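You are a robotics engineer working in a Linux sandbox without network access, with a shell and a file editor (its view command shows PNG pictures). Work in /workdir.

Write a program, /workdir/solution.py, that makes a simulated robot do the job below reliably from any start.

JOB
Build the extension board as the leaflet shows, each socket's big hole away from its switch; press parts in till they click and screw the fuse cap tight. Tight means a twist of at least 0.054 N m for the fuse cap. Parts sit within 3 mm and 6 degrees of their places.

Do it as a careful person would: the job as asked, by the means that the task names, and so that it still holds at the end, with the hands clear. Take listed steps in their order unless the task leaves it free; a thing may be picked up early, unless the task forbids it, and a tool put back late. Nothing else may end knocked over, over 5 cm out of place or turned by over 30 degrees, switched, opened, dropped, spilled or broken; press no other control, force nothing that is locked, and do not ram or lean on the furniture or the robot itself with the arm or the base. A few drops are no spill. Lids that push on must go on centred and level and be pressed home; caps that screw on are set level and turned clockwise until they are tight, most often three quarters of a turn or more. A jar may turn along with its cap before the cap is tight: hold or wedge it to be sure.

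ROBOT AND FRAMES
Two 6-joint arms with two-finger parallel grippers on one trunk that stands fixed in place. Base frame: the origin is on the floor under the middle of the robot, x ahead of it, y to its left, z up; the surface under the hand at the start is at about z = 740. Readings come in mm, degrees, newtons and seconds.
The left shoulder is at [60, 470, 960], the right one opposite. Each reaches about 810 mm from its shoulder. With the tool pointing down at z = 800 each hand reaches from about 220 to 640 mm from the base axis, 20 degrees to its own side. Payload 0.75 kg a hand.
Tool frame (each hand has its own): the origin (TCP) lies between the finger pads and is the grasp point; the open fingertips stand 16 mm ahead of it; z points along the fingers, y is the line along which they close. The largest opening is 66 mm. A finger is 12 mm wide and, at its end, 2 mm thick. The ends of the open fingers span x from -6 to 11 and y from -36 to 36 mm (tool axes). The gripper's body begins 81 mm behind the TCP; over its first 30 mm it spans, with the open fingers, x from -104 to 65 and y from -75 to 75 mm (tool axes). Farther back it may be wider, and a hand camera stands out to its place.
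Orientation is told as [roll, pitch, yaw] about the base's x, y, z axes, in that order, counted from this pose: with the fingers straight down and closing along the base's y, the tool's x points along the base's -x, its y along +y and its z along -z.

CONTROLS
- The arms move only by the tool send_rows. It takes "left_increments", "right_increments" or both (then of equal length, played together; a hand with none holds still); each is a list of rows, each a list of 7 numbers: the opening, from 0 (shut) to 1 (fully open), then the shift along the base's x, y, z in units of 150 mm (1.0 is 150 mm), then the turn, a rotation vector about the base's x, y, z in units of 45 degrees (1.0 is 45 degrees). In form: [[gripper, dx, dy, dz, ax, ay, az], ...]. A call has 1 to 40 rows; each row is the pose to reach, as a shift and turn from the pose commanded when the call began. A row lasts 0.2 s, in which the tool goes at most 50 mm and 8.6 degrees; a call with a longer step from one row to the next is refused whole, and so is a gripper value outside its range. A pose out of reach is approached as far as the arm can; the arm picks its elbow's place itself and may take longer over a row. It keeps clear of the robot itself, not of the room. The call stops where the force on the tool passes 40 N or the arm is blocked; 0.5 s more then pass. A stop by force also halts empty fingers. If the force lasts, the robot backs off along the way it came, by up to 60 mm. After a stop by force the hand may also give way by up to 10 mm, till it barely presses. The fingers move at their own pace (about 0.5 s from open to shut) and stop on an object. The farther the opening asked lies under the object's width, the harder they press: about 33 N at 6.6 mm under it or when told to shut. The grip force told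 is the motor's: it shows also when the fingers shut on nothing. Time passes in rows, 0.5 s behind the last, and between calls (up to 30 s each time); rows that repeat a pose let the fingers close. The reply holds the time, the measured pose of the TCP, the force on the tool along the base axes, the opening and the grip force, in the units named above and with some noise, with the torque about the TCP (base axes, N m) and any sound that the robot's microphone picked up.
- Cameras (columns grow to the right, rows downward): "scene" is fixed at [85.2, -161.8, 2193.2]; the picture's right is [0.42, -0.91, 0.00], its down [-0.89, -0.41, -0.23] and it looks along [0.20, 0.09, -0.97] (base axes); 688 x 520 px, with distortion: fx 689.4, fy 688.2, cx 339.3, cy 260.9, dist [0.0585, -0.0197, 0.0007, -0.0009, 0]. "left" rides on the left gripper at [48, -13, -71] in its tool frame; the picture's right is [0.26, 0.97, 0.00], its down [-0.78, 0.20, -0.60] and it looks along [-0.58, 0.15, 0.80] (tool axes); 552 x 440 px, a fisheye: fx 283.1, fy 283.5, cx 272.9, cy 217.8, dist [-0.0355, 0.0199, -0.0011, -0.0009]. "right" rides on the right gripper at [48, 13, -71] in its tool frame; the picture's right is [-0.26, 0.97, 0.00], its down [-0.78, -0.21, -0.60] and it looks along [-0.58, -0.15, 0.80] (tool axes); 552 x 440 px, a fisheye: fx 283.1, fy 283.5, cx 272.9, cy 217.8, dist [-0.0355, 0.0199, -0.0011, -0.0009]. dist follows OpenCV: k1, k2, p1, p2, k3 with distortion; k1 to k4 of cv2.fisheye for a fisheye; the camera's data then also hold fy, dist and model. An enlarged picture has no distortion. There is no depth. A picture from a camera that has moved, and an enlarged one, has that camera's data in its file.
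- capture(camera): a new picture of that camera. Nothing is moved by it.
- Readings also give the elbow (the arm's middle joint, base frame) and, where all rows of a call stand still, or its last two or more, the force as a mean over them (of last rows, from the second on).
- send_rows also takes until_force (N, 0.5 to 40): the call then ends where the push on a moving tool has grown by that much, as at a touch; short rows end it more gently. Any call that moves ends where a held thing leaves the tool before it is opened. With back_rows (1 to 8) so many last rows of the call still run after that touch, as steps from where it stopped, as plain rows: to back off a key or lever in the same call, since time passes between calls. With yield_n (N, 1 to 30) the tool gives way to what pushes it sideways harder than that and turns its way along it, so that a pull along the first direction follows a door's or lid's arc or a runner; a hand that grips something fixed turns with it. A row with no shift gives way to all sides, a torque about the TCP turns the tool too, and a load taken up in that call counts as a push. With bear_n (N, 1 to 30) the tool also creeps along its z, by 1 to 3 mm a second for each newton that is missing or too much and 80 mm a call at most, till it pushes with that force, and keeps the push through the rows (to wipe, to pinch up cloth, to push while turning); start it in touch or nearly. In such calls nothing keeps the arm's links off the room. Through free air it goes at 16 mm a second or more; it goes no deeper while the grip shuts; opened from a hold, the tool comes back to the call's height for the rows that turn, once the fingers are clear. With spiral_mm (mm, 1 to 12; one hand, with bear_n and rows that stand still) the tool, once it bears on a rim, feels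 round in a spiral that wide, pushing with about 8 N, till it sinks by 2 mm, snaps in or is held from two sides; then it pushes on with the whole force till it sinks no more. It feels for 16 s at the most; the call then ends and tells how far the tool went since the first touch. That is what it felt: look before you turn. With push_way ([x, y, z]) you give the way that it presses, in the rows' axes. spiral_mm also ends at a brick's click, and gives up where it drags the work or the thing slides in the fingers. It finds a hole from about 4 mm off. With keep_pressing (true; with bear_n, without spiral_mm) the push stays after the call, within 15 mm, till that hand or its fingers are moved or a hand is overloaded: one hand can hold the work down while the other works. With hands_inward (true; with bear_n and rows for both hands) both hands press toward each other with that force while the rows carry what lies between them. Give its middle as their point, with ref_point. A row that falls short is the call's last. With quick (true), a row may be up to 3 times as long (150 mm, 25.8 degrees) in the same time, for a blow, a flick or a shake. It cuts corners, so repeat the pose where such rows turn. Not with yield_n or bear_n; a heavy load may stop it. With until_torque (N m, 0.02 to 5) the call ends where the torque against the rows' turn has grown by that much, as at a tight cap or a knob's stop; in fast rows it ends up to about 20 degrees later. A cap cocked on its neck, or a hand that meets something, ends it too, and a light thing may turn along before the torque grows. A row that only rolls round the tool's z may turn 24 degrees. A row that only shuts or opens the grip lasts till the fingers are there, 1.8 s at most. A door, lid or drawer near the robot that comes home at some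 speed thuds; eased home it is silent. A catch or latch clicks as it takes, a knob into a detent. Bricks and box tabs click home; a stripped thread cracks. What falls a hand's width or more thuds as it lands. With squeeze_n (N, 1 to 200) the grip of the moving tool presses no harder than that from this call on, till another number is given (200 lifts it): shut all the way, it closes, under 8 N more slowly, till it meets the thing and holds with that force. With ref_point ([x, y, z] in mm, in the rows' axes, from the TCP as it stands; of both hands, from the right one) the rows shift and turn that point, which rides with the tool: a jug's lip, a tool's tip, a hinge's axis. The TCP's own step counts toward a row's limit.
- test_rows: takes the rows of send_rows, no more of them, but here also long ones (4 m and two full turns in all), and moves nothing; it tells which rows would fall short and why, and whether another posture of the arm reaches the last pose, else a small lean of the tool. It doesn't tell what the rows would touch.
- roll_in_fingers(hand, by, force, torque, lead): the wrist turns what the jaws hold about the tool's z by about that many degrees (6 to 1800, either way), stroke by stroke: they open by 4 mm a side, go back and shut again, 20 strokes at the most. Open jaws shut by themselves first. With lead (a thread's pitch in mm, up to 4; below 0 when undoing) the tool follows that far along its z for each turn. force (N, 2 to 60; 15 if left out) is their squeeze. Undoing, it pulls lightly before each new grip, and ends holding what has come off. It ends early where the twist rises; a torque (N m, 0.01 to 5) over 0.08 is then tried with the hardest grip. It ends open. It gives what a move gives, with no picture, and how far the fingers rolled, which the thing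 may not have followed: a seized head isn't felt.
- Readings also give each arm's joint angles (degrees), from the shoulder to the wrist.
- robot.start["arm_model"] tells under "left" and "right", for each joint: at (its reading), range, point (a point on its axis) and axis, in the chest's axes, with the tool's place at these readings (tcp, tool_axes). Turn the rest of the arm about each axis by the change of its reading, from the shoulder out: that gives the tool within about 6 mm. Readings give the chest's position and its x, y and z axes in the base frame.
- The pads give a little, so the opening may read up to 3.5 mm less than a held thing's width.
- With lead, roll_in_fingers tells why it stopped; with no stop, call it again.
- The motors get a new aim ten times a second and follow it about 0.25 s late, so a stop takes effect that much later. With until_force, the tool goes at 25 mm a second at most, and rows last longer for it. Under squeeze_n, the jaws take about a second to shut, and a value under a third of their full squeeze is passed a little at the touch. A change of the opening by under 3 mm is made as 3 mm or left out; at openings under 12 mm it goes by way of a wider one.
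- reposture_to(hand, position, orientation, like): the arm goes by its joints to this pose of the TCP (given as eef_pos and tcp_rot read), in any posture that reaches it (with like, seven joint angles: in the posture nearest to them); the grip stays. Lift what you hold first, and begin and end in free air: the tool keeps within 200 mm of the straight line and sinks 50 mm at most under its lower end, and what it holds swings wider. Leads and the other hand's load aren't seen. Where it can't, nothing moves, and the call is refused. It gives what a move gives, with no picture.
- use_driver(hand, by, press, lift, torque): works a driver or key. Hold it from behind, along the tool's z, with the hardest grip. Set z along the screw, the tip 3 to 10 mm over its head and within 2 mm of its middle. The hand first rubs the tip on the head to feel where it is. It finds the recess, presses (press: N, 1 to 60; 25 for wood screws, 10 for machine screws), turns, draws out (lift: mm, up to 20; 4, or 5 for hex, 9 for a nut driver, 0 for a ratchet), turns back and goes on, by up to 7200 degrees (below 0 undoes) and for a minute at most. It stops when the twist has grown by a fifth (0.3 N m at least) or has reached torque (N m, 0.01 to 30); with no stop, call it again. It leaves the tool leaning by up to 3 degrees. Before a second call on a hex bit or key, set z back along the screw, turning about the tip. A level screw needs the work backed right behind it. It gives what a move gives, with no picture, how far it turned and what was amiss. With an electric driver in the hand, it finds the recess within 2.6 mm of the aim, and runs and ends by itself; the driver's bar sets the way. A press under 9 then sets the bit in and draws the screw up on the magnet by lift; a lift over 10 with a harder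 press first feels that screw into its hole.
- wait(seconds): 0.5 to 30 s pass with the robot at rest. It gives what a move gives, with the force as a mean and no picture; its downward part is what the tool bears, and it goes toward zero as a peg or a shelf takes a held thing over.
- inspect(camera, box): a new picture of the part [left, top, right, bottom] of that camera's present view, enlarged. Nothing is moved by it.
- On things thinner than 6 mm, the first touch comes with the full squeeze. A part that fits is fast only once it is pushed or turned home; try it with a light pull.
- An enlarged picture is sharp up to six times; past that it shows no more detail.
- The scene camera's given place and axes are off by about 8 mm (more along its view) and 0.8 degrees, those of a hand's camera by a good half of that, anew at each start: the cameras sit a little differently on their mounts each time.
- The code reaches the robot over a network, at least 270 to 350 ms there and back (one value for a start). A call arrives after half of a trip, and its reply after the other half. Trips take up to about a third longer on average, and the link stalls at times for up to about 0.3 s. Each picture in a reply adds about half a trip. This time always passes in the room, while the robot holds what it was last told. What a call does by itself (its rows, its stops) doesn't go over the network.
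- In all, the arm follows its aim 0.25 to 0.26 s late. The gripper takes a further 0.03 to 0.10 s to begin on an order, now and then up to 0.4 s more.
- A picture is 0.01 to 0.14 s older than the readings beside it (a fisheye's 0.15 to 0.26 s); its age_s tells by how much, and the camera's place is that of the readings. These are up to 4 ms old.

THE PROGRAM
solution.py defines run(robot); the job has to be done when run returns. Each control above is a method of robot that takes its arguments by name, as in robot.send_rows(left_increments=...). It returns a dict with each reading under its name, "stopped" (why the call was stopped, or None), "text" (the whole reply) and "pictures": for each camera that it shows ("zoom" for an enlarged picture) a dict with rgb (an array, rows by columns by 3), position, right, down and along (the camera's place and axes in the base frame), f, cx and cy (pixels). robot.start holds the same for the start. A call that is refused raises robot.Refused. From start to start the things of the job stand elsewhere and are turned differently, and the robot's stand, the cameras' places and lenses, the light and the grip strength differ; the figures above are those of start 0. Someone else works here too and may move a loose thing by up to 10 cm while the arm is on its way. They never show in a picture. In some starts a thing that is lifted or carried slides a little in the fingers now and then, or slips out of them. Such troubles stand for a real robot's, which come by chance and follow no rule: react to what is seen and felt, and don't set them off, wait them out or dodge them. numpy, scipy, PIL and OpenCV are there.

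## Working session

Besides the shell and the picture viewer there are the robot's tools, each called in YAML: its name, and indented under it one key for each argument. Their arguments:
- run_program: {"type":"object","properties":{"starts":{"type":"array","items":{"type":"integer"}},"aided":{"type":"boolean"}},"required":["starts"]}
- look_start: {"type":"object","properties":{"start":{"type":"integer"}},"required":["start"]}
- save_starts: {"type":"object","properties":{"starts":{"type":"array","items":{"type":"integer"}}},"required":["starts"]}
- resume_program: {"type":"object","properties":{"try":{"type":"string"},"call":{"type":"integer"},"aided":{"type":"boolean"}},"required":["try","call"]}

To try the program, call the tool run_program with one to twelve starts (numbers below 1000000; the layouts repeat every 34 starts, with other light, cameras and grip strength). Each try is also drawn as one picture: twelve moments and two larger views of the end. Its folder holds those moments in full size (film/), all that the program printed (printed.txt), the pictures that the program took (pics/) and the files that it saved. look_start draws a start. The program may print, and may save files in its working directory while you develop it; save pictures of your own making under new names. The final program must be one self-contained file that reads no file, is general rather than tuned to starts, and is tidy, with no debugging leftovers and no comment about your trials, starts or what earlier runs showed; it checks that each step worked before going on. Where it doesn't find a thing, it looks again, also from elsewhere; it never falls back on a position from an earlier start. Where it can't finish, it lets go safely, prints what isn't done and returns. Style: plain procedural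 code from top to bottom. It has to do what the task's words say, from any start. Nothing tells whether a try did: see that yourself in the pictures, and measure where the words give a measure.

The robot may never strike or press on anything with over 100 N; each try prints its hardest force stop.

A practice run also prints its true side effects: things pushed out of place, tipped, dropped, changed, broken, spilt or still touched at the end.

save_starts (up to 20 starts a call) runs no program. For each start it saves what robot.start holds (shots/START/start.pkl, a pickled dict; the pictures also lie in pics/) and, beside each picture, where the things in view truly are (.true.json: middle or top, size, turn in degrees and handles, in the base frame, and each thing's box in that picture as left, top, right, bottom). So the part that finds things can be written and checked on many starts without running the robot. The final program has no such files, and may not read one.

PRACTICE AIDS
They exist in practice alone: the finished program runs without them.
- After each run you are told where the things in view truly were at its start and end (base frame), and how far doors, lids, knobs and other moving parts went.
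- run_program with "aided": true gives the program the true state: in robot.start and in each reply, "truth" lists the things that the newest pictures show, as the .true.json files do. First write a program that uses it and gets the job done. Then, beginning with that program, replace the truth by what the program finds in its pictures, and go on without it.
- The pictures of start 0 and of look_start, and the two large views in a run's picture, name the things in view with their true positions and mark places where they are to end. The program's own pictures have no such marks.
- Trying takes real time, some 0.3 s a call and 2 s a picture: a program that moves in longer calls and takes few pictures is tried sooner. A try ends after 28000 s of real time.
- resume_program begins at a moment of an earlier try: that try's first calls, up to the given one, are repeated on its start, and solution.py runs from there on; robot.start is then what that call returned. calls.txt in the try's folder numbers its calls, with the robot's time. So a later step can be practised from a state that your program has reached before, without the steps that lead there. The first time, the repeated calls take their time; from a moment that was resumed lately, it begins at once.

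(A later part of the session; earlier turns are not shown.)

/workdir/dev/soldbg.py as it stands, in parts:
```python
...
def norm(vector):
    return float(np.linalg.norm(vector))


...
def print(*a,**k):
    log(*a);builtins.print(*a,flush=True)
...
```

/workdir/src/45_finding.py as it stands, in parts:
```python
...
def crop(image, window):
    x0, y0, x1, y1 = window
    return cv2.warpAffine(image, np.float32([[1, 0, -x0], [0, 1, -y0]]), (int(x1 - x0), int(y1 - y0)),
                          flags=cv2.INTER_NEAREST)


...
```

```bash
cd /workdir; cp solution.py solution_083.py; ls runs/083_start115 runs/083_start115/film | head -40; tail -12 runs/083_start115/calls.txt | cut -c1-220; cat src/85_screwing.py; grep -n "^STEPS" -B14 -A12 src/15_parts.py
```

```text
runs/083_start115:
calls.txt
film
film.png
pics
printed.txt
solution.py

runs/083_start115/film:
00_0s.png
01_75s.png
02_162s.png
03_245s.png
04_391s.png
05_548s.png
06_839s.png
07_1151s.png
08_1414s.png
09_1651s.png
10_2032s.png
11_2286s.png
1050 2263.0 s send_rows
1051 2264.5 s send_rows
1052 2266.4 s send_rows
1053 2267.4 s reposture_to
1054 2269.4 s send_rows
1055 2269.7 s inspect
1056 2270.2 s inspect
1057 2270.7 s inspect
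1058 2271.2 s inspect
1059 2274.4 s send_rows
1060 2283.3 s send_rows
1061 2285.3 s send_rows
# ---------------------------------------------------------------- bringing the holder within reach

NECK = np.array([-113, -30, 54.5])


def slide_board(world, hand):
    """Draws the board, by the holder's neck, to a little nearer to this hand's shoulder than it stood at first."""
    home = apply(world["home"], NECK)
    goal = home + rz(heading(SHOULDERS[hand] - home))[:, 0] * 20
    if norm((goal - apply(world["board"]["pose"], NECK))[:2]) < 6:
        return
    arm, T = come_over(world, NECK, 24)
    arrive(world, arm, raised(T, 22), FINGERTIP[None], 1.0)
    glide(world, arm, T, 3)
    set_grip(world, arm, 0, squeeze_n=200)
    trace("neck", arm["opening"], twist_to(T, tool_pose(arm)), goal - apply(world["board"]["pose"], NECK))
    for _ in range(3 if 8 < arm["opening"] < 21 else 0):
        left = (goal - apply(tool_pose(arm), FINGERTIP)) * (1, 1, 0)
        glide(world, arm, shifted(true_pose(arm, arm["target"]), 0.8 * left), 2)
        trace("slid", goal - apply(tool_pose(arm), FINGERTIP), arm["force"])
    relax(world, arm)
    set_grip(world, arm, 28)
    rise(world, arm)
    remap(world)
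    trace("board now", twist_to(world["home"], world["board"]["pose"]), goal - apply(world["board"]["pose"], NECK))


def bring_within_reach(world, kind, goal):
    """The fuse goes in with the hand that takes it from its block, and the cap with one that points straight down."""
    arm = min(world["arms"].values(), key=lambda arm: norm(SHOULDERS[arm["hand"]] - goal[:3, 3]))
    if kind == "cap" and leeway(joints_for(arm, pose(DOWN, goal[:3, 3] + 60 * UP))) < 10:
        slide_board(world, arm["hand"])
    move = kind == "fuse" and next_move(world, things_of(world, kind), goal)
    if move and move["final"] and move["cost"] > 11:
        slide_board(world, move["arm"]["hand"])


# ---------------------------------------------------------------- screwing the cap on
# The wrist turns it stroke by stroke with a light grip, which slips before the thread could strip.

PITCH, TWIST, CAP_GRIP = 2.0, 0.08, 23.0


def clear_turn(world, arm, q):
    """The widest range of the last joint in which the hand's body keeps clear of everything."""
    angles = np.arange(-156.0, 157, 4)
    path = np.c_[np.tile(q[:5], (len(angles), 1)), angles]
    gaps = clearances(relief(world)[2:], true_pose(arm, path), BODY_POINTS)[0]
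    blocked = np.r_[-1, np.flatnonzero((gaps < 5) | near_stand(arm, path, BODY_POINTS)), len(angles)]
    widest = np.diff(blocked).argmax()
    if np.diff(blocked)[widest] < 10:
        raise Setback("the hand has no room to turn the cap")
    return angles[blocked[widest] + 1], angles[blocked[widest + 1] - 1]


def turn_cap(world, arm, last):
    """One clockwise stroke up to this angle of the last joint; True if the growing twist ended it."""
    set_grip(world, arm, 0, squeeze_n=10)
    angles = np.arange(0, last - arm["target"][5], 8)[1:]
    if not len(angles):
        return False
    path = joints_for(arm, raised(true_pose(arm, arm["target"]), -PITCH * angles / 360))
    path[:, 5] += angles
    reply = follow(world, arm, path, pressing=True, until_torque=TWIST)
    trace("stroke", angles[-1], arm["joints"][5], twist_to(true_pose(arm, path[-1]), tool_pose(arm))[:3], reply[arm["hand"] + "_moment"], arm["force"], arm["opening"])
    return "torque" in (reply["stopped"] or "")


def screw_tight(world, cap):
    """Goes on till the cap is right down and has twice stopped the wrist."""
    def grip_pose(R):
        return pose(R, apply(cap["pose"], (0, 0, cap["height"] + CAP_GRIP)))

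    def upright(arm):
        return np.r_[joints_for(arm, raised(grip_pose(DOWN), 30))[:5], 0]

    arm, stops = min(world["arms"].values(), key=lambda arm: (leeway(upright(arm)) < 2, is_parked(arm))), 0
    park(world, but=arm)
    for _ in range(12):
        q = upright(arm)
        q[5], last = clear_turn(world, arm, joints_for(arm, grip_pose(DOWN)))
        arm["grip"] = 40
        travel(world, arm, q)
        look_at_seat(world, arm, cap)
        if stops >= 2 and cap["height"] < 1.5:
            return
        T = grip_pose(true_pose(arm, q)[:3, :3])
        arrive(world, arm, raised(T, 8), np.array([(0, 0, 9)]), 0.8)
        glide(world, arm, T, 3)
        stops = stops + 1 if turn_cap(world, arm, last) else 0
        set_grip(world, arm, 40)
        rise(world, arm, 30)
    raise Setback("the cap doesn't get tight")
```

```bash
cd /workdir; python3 - <<'E'
from PIL import Image, ImageDraw
import glob
runs=['083_start%d'%s for s in [110]+list(range(115,126))]
for part in range(2):
    M=Image.new('RGB',(1280*1,400*3*1))
    M=Image.new('RGB',(1600,1500))
    for i,r in enumerate(runs[part*6:part*6+6]):
        f=sorted(glob.glob('runs/%s/film/*.png'%r))[-1]
        im=Image.open(f).convert('RGB');
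        if i==0 and part==0: print(im.size)
        im=im.resize((800,int(800*im.size[1]/im.size[0])))
        im=im.crop((0,40,800,540))
        ImageDraw.Draw(im).text((5,5),r,fill=(255,255,0))
        M.paste(im,(i%2*800,i//2*500))
    M.save('v/end%d.jpg'%part,quality=90)
# last hand-camera views of the board
M=Image.new('RGB',(1600,1200))
for i,r in enumerate(runs):
    fs=sorted(glob.glob('runs/%s/pics/*_zoom.png'%r),key=lambda f:int(f.split('/')[-1].split('_')[0]))
    im=Image.open(fs[-1]).convert('RGB');im.thumbnail((400,400))
    im=im.point(lambda v:int(255*(v/255)**.7))
    ImageDraw.Draw(im).text((5,5),r,fill=(255,255,0));M.paste(im,(i%4*400,i//4*400))
M.save('v/last.jpg',quality=90)
E
grep -n "STEPS\b" -A10 src/15_parts.py | head -40; grep -n "PLACES" src/15_parts.py | head
```

```text
(640, 400)
6:RAIL_PLACES = {"live rail": (-27, "red"), "neutral rail": (0, "dark"), "earth rail": (27, "green")}
12:    for y, colour in RAIL_PLACES.values():
85:    **{name: rail_faces(colour) for name, (_, colour) in RAIL_PLACES.items()},
```

View /workdir/v/end0.jpg

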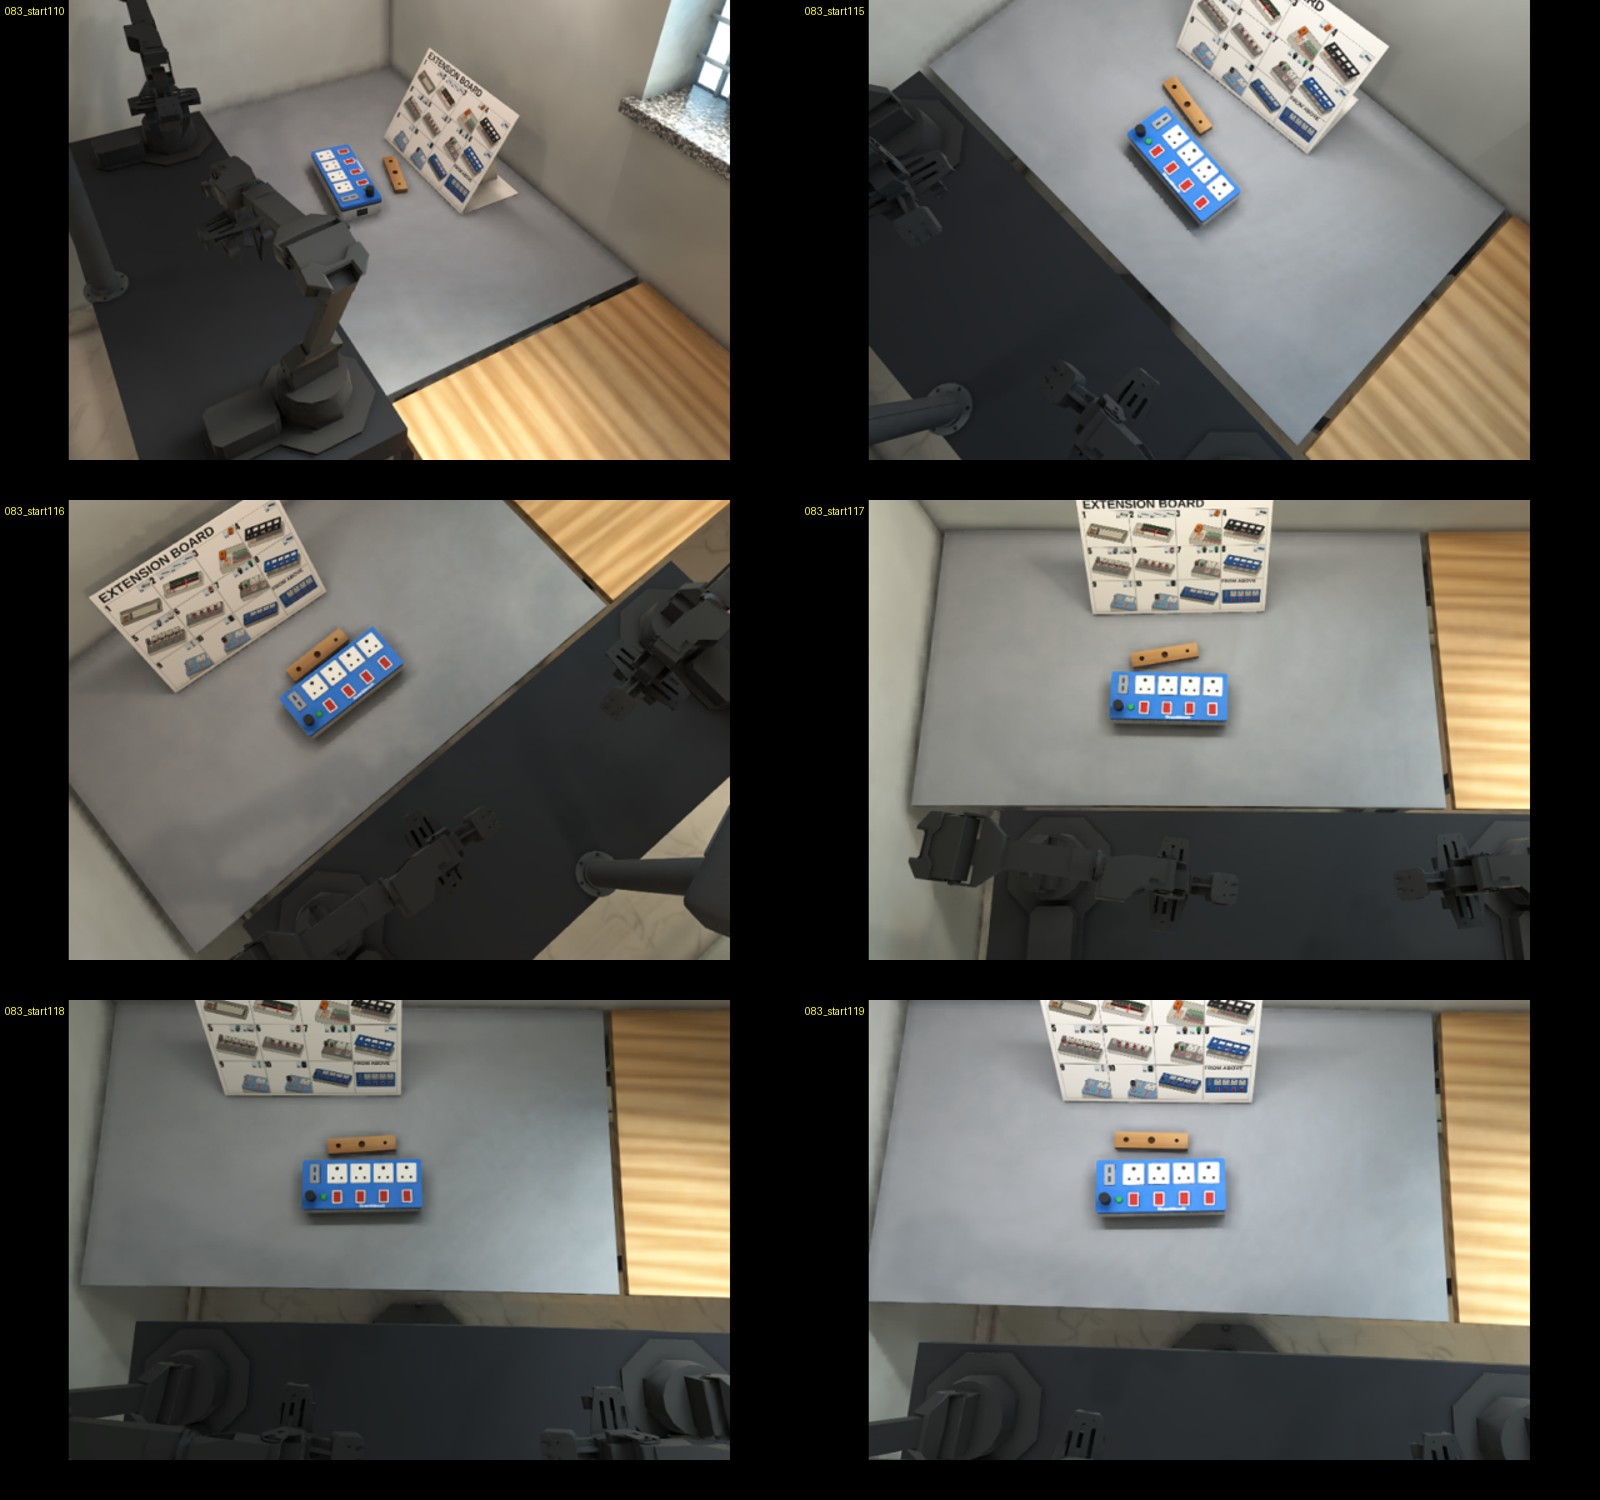

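View /workdir/v/end1.jpg

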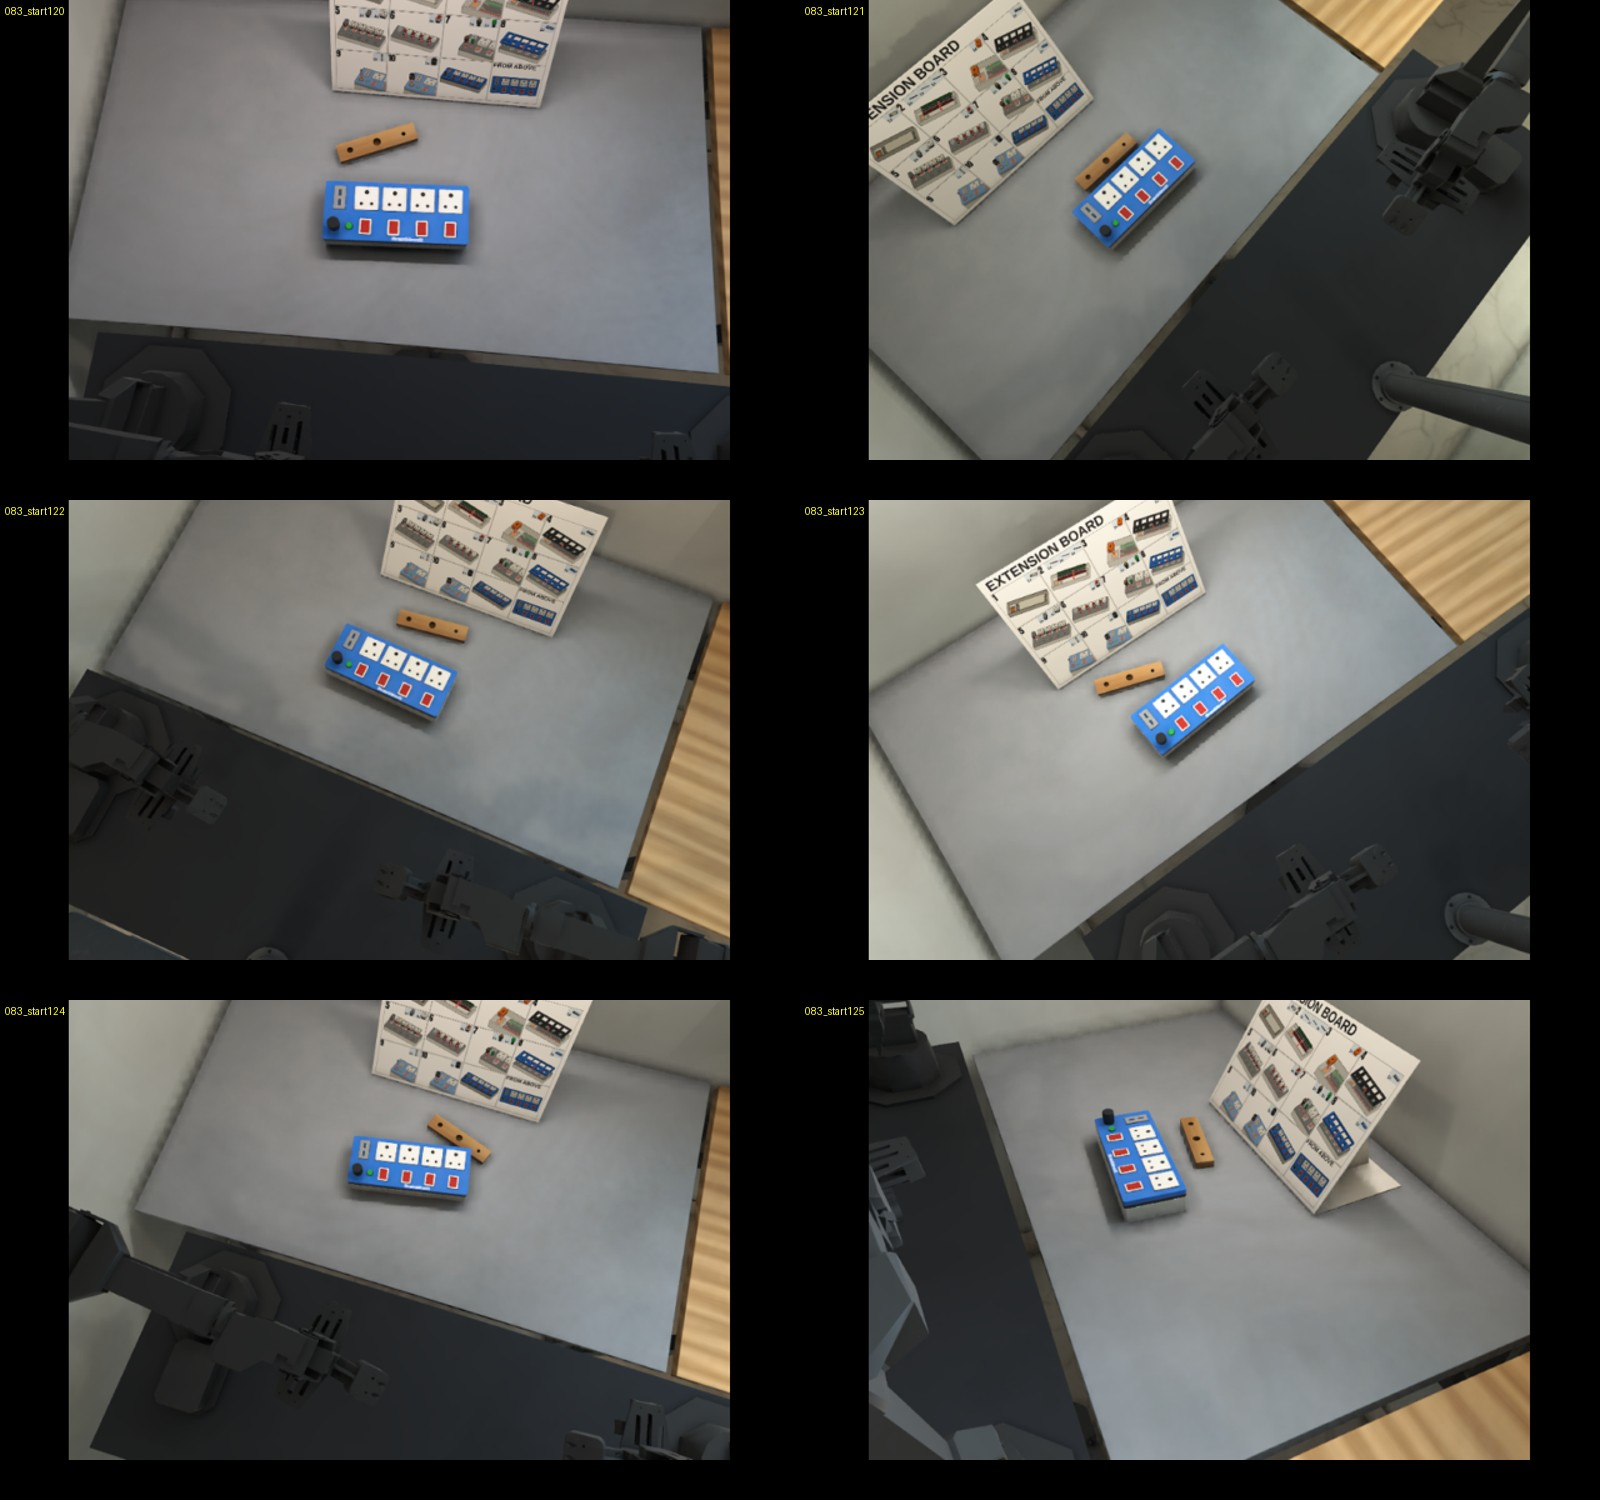

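View /workdir/v/last.jpg

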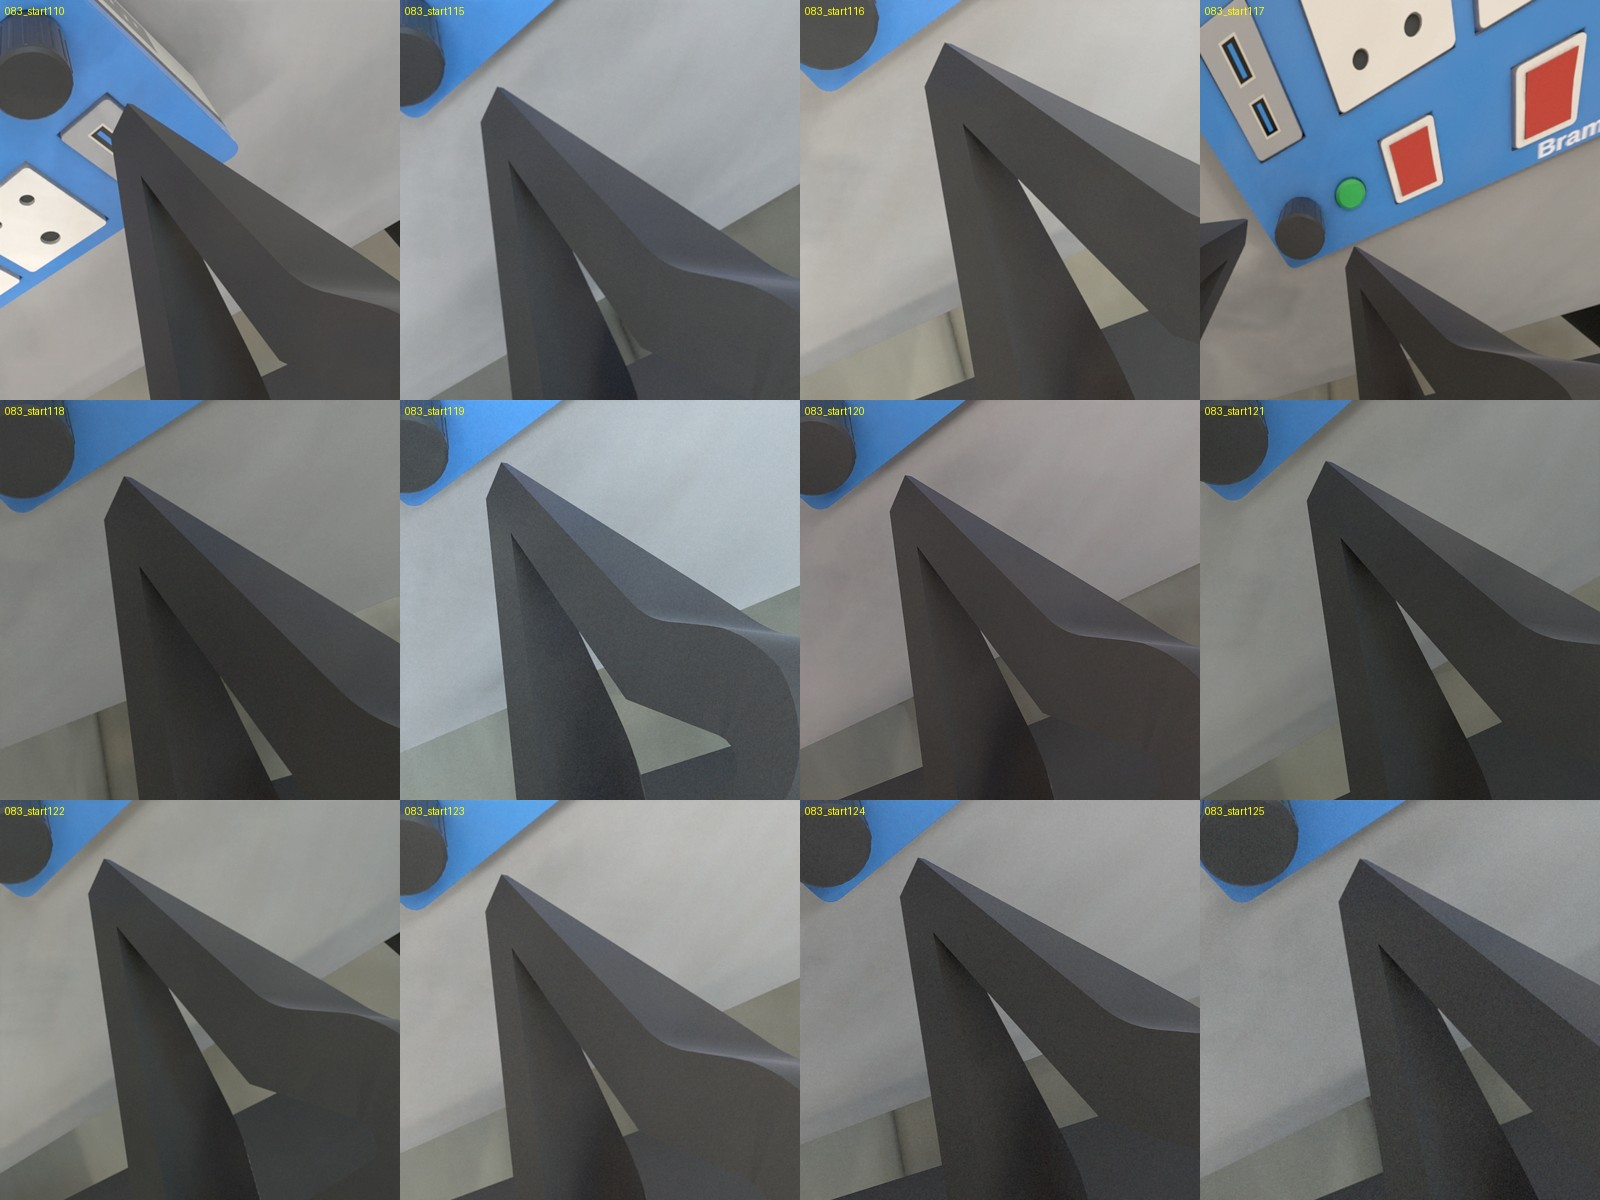

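```bash
cd /workdir; grep -n "^STEPS" -A10 src/*.py | cut -c1-170; cat > dev/w5.py <<'E'
import numpy as np
D={
110:"B 439 174 757 83;E 414 197 754 83;N 441 194 754 -97;L 468 191 754 83;U 454 58 796 0;F 439 174 775 83;S 421 225 778 83;W 468 166 778 82;S 408 121 778 82;W 481 269 778 83;S 428 276 778 83;W 475 218 778 -96;S 414 173 778 83;W 461 115 778 83;C 401 72 778 -97;H 454 58 782 0",
115:"B 451 57 757 -95;E 476 34 754 -95;N 449 37 754 85;L 422 40 754 85;U 431 173 796 0;G 461 165 754 -94;F 451 57 775 -95;S 465 -44 778 -95;W 416 12 778 -95;S 475 59 778 -95;W 412 -39 778 -94;S 480 111 778 -96;W 421 64 778 84;S 470 7 778 -95;W 426 116 778 -95;C 485 161 778 84",
116:"B 452 130 757 -91;E 478 109 754 89;N 452 110 754 89;L 425 110 754 -91;F 452 130 775 -91;S 477 185 778 -91;W 422 135 778 -90;S 473 30 778 -91;W 423 187 778 88;S 475 81 778 -92;W 419 31 778 -90;S 476 133 778 -91;W 421 83 778 -90;C 478 235 778 -90;P 423 217 779 0;H 424 244 782 0",
117:"B 446 255 757 -91;E 473 234 754 89;N 446 235 754 -91;L 419 235 754 -91;G 448 363 754 -90;F 446 255 775 -91;S 469 207 778 -91;W 415 208 778 -91;S 468 155 778 -92;W 414 156 778 -90;S 470 259 778 -91;W 416 260 778 -91;S 471 311 778 -91;W 417 312 778 89;C 472 361 778 88;P 418 342 779 0",
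118:"B 483 161 757 -88;E 510 141 754 92;N 483 141 754 92;L 456 140 754 92;U 449 272 796 0;G 479 268 754 -88;F 483 161 775 -88;S 508 113 778 -88;W 451 215 778 91;S 507 165 778 -88;W 454 111 778 91;S 505 217 778 -87;W 456 60 778 -87;S 510 61 778 -88;W 453 163 778 91;C 503 267 778 -88",
119:"B 505 177 757 -87;E 532 159 754 93;N 505 157 754 -87;L 478 156 754 -87;U 468 289 796 0;G 498 285 754 93;F 505 177 775 -87;S 528 182 778 -87;W 474 179 778 -88;S 534 79 778 -87;W 477 128 778 92;S 525 234 778 -87;W 471 231 778 -88;S 531 131 778 -87;W 480 76 778 92;C 523 284 778 -86",
120:"B 436 127 757 -88;E 464 108 754 -88;N 437 107 754 93;L 410 106 754 -87;G 431 235 754 92;F 436 127 775 -88;S 462 80 778 -88;W 403 182 778 91;S 457 184 778 -87;W 410 26 778 91;S 460 132 778 -88;W 408 78 778 -87;S 464 28 778 -88;W 406 130 778 92;C 455 234 778 92;P 402 212 779 0",
121:"B 443 24 757 -93;E 469 3 754 87;N 442 4 754 87;L 415 6 754 87;G 448 132 754 88;F 443 24 775 -93;S 467 27 778 -93;W 413 30 778 87;S 470 79 778 -93;W 408 -74 778 86;S 465 -25 778 -93;W 416 82 778 -92;S 462 -77 778 -92;W 411 -22 778 86;C 472 129 778 87;P 417 112 779 0",
122:"B 438 32 757 -92;E 464 11 754 88;N 437 12 754 88;L 410 14 754 -92;G 442 140 754 89;F 438 32 775 -92;S 464 87 778 -92;W 404 -66 778 -92;S 462 35 778 -92;W 408 38 778 88;S 460 -17 778 -92;W 406 -14 778 -91;S 458 -69 778 -92;W 410 90 778 -91;C 466 137 778 87;P 412 120 779 0",
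123:"B 446 158 757 -86;E 475 139 754 -86;N 448 138 754 94;L 421 136 754 -86;U 408 269 796 0;G 439 265 754 93;F 446 158 775 -86;S 477 60 778 -86;W 424 56 778 93;S 470 163 778 -86;W 416 160 778 93;S 466 215 778 -85;W 420 108 778 93;S 474 111 778 -86;W 413 211 778 93;C 463 265 778 94",
124:"B 468 211 757 -80;E 498 196 754 -80;N 472 191 754 -80;L 445 187 754 -80;F 468 211 775 -80;S 509 117 778 -80;W 438 210 778 99;S 500 168 778 -80;W 456 107 778 100;S 491 219 778 -80;W 429 261 778 -81;S 482 270 778 -80;W 447 158 778 99;C 473 319 778 -80;P 423 290 779 0;H 419 317 782 0",
125:"B 420 109 757 -96;E 445 86 754 84;N 418 89 754 -96;L 391 92 754 84;U 401 224 796 0;F 420 109 775 -96;S 450 162 778 -96;W 396 168 778 83;S 433 7 778 -96;W 391 116 778 83;S 444 110 778 -96;W 385 64 778 -95;S 439 59 778 -96;W 380 13 778 -95;C 455 212 778 -96;P 399 198 779 0"}
P={'E':[(20,27,754)],'N':[(20,0,754)],'L':[(20,-27,754)],'G':[(-108,0,754)],'F':[(0,0,775)],'S':[(x,24,778) for x in(-56,-4,48,100)],'W':[(x,-30,778) for x in(-56,-4,48,100)],'C':[(-106,24,778)],'P':[(-86,-30,779)],'H':[(-113,-30,782)],'U':[(-113,-30,796)]}
for s,t in D.items():
    T=[(r.split()[0],*map(float,r.split()[1:])) for r in t.split(';')];_,bx,by,_,a=T[0];c,sn=np.cos(np.radians(a)),np.sin(np.radians(a))
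    dm=am=0
    for k,x,y,z,b in T[1:]:
        p=np.array([c*(x-bx)+sn*(y-by),-sn*(x-bx)+c*(y-by),z]);dm=max(dm,min(np.linalg.norm(p-q) for q in P[k]))
        if k not in 'PHU': per=360 if k in 'SF' else 180;am=max(am,abs((b-a+per/2)%per-per/2))
    print(s,'worst %.1f mm, %.0f deg'%(dm,am))
E
python3 dev/w5.py; python3 - <<'E'
from PIL import Image
import glob
fs=sorted(glob.glob('/workdir/runs/083_start124/film/*.png'))
M=Image.new('RGB',(1280,1200))
for i,f in enumerate(fs[:4]+fs[-2:]): M.paste(Image.open(f).convert('RGB'),(i%2*640,i//2*400));print(f)
M.save('/workdir/v/m.jpg',quality=90)
E
```

```text
src/80_inserting.py:6:STEPS = [(name, at(20, y, 6)) for name, (y, _) in RAIL_PLACES.items()]
src/80_inserting.py:7:STEPS += [("surge guard", at(-108, 0, 6)), ("frame", at(0, 0, 29)), ("charger", at(-106, 24, 24))]
src/80_inserting.py:8:STEPS += [("socket", at(x, 24, 24)) for x in COLUMNS] + [("switch", at(x, -30, 24)) for x in COLUMNS]
src/80_inserting.py:9:STEPS += [("holder", at(-113, -30, 24)), ("lamp", at(-86, -30, 24)), ("cover", at(0, 0, 40))]
src/80_inserting.py:10:STEPS += [("fuse", at(-113, -30, 40)), ("cap", at(-113, -30, 52))]
src/80_inserting.py-11-# Each kind's foot: its size and its tilts along x and y; the room that its corner is given; and how far
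src/80_inserting.py-12-# under the rim it lies when dipped, when fully worked in and when seated. The cap goes over its neck, so
src/80_inserting.py-13-# its foot is that neck and its room lies outward.
src/80_inserting.py-14-FEET = {kind: dict(zip(("size", "tilts", "spare", "dip", "depth", "guide"), map(np.array, values)))
src/80_inserting.py-15-        for kinds, *values in (
src/80_inserting.py-16-            (RAIL_PLACES, (200, 12), (2.3, 23), (4.5, 2.8), 4.3, 8, 7),
src/80_inserting.py-17-            (["surge guard"], (24, 40), (17, 10), 2.8, 3.8, 6, 5.5),
src/80_inserting.py-18-            (["frame"], (260, 104), (0, 0), 0, 0, 4.5, 5),
src/80_inserting.py-19-            (["charger"], (18, 40), (24, 11), 2.8, 4.7, 13, 16),
src/80_inserting.py-20-            (["socket"], (36, 40), (12, 11), 2.8, 4.7, 13, 16),
110 worst 1.3 mm, 1 deg
115 worst 1.4 mm, 1 deg
116 worst 1.3 mm, 1 deg
117 worst 0.7 mm, 1 deg
118 worst 1.2 mm, 1 deg
119 worst 1.4 mm, 1 deg
120 worst 1.3 mm, 1 deg
121 worst 0.8 mm, 1 deg
122 worst 1.4 mm, 1 deg
123 worst 1.1 mm, 1 deg
124 worst 0.7 mm, 1 deg
125 worst 1.1 mm, 1 deg
/workdir/runs/083_start124/film/00_0s.png
/workdir/runs/083_start124/film/01_96s.png
/workdir/runs/083_start124/film/02_157s.png
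/workdir/runs/083_start124/film/03_250s.png
/workdir/runs/083_start124/film/10_1993s.png
/workdir/runs/083_start124/film/11_2333s.png
```

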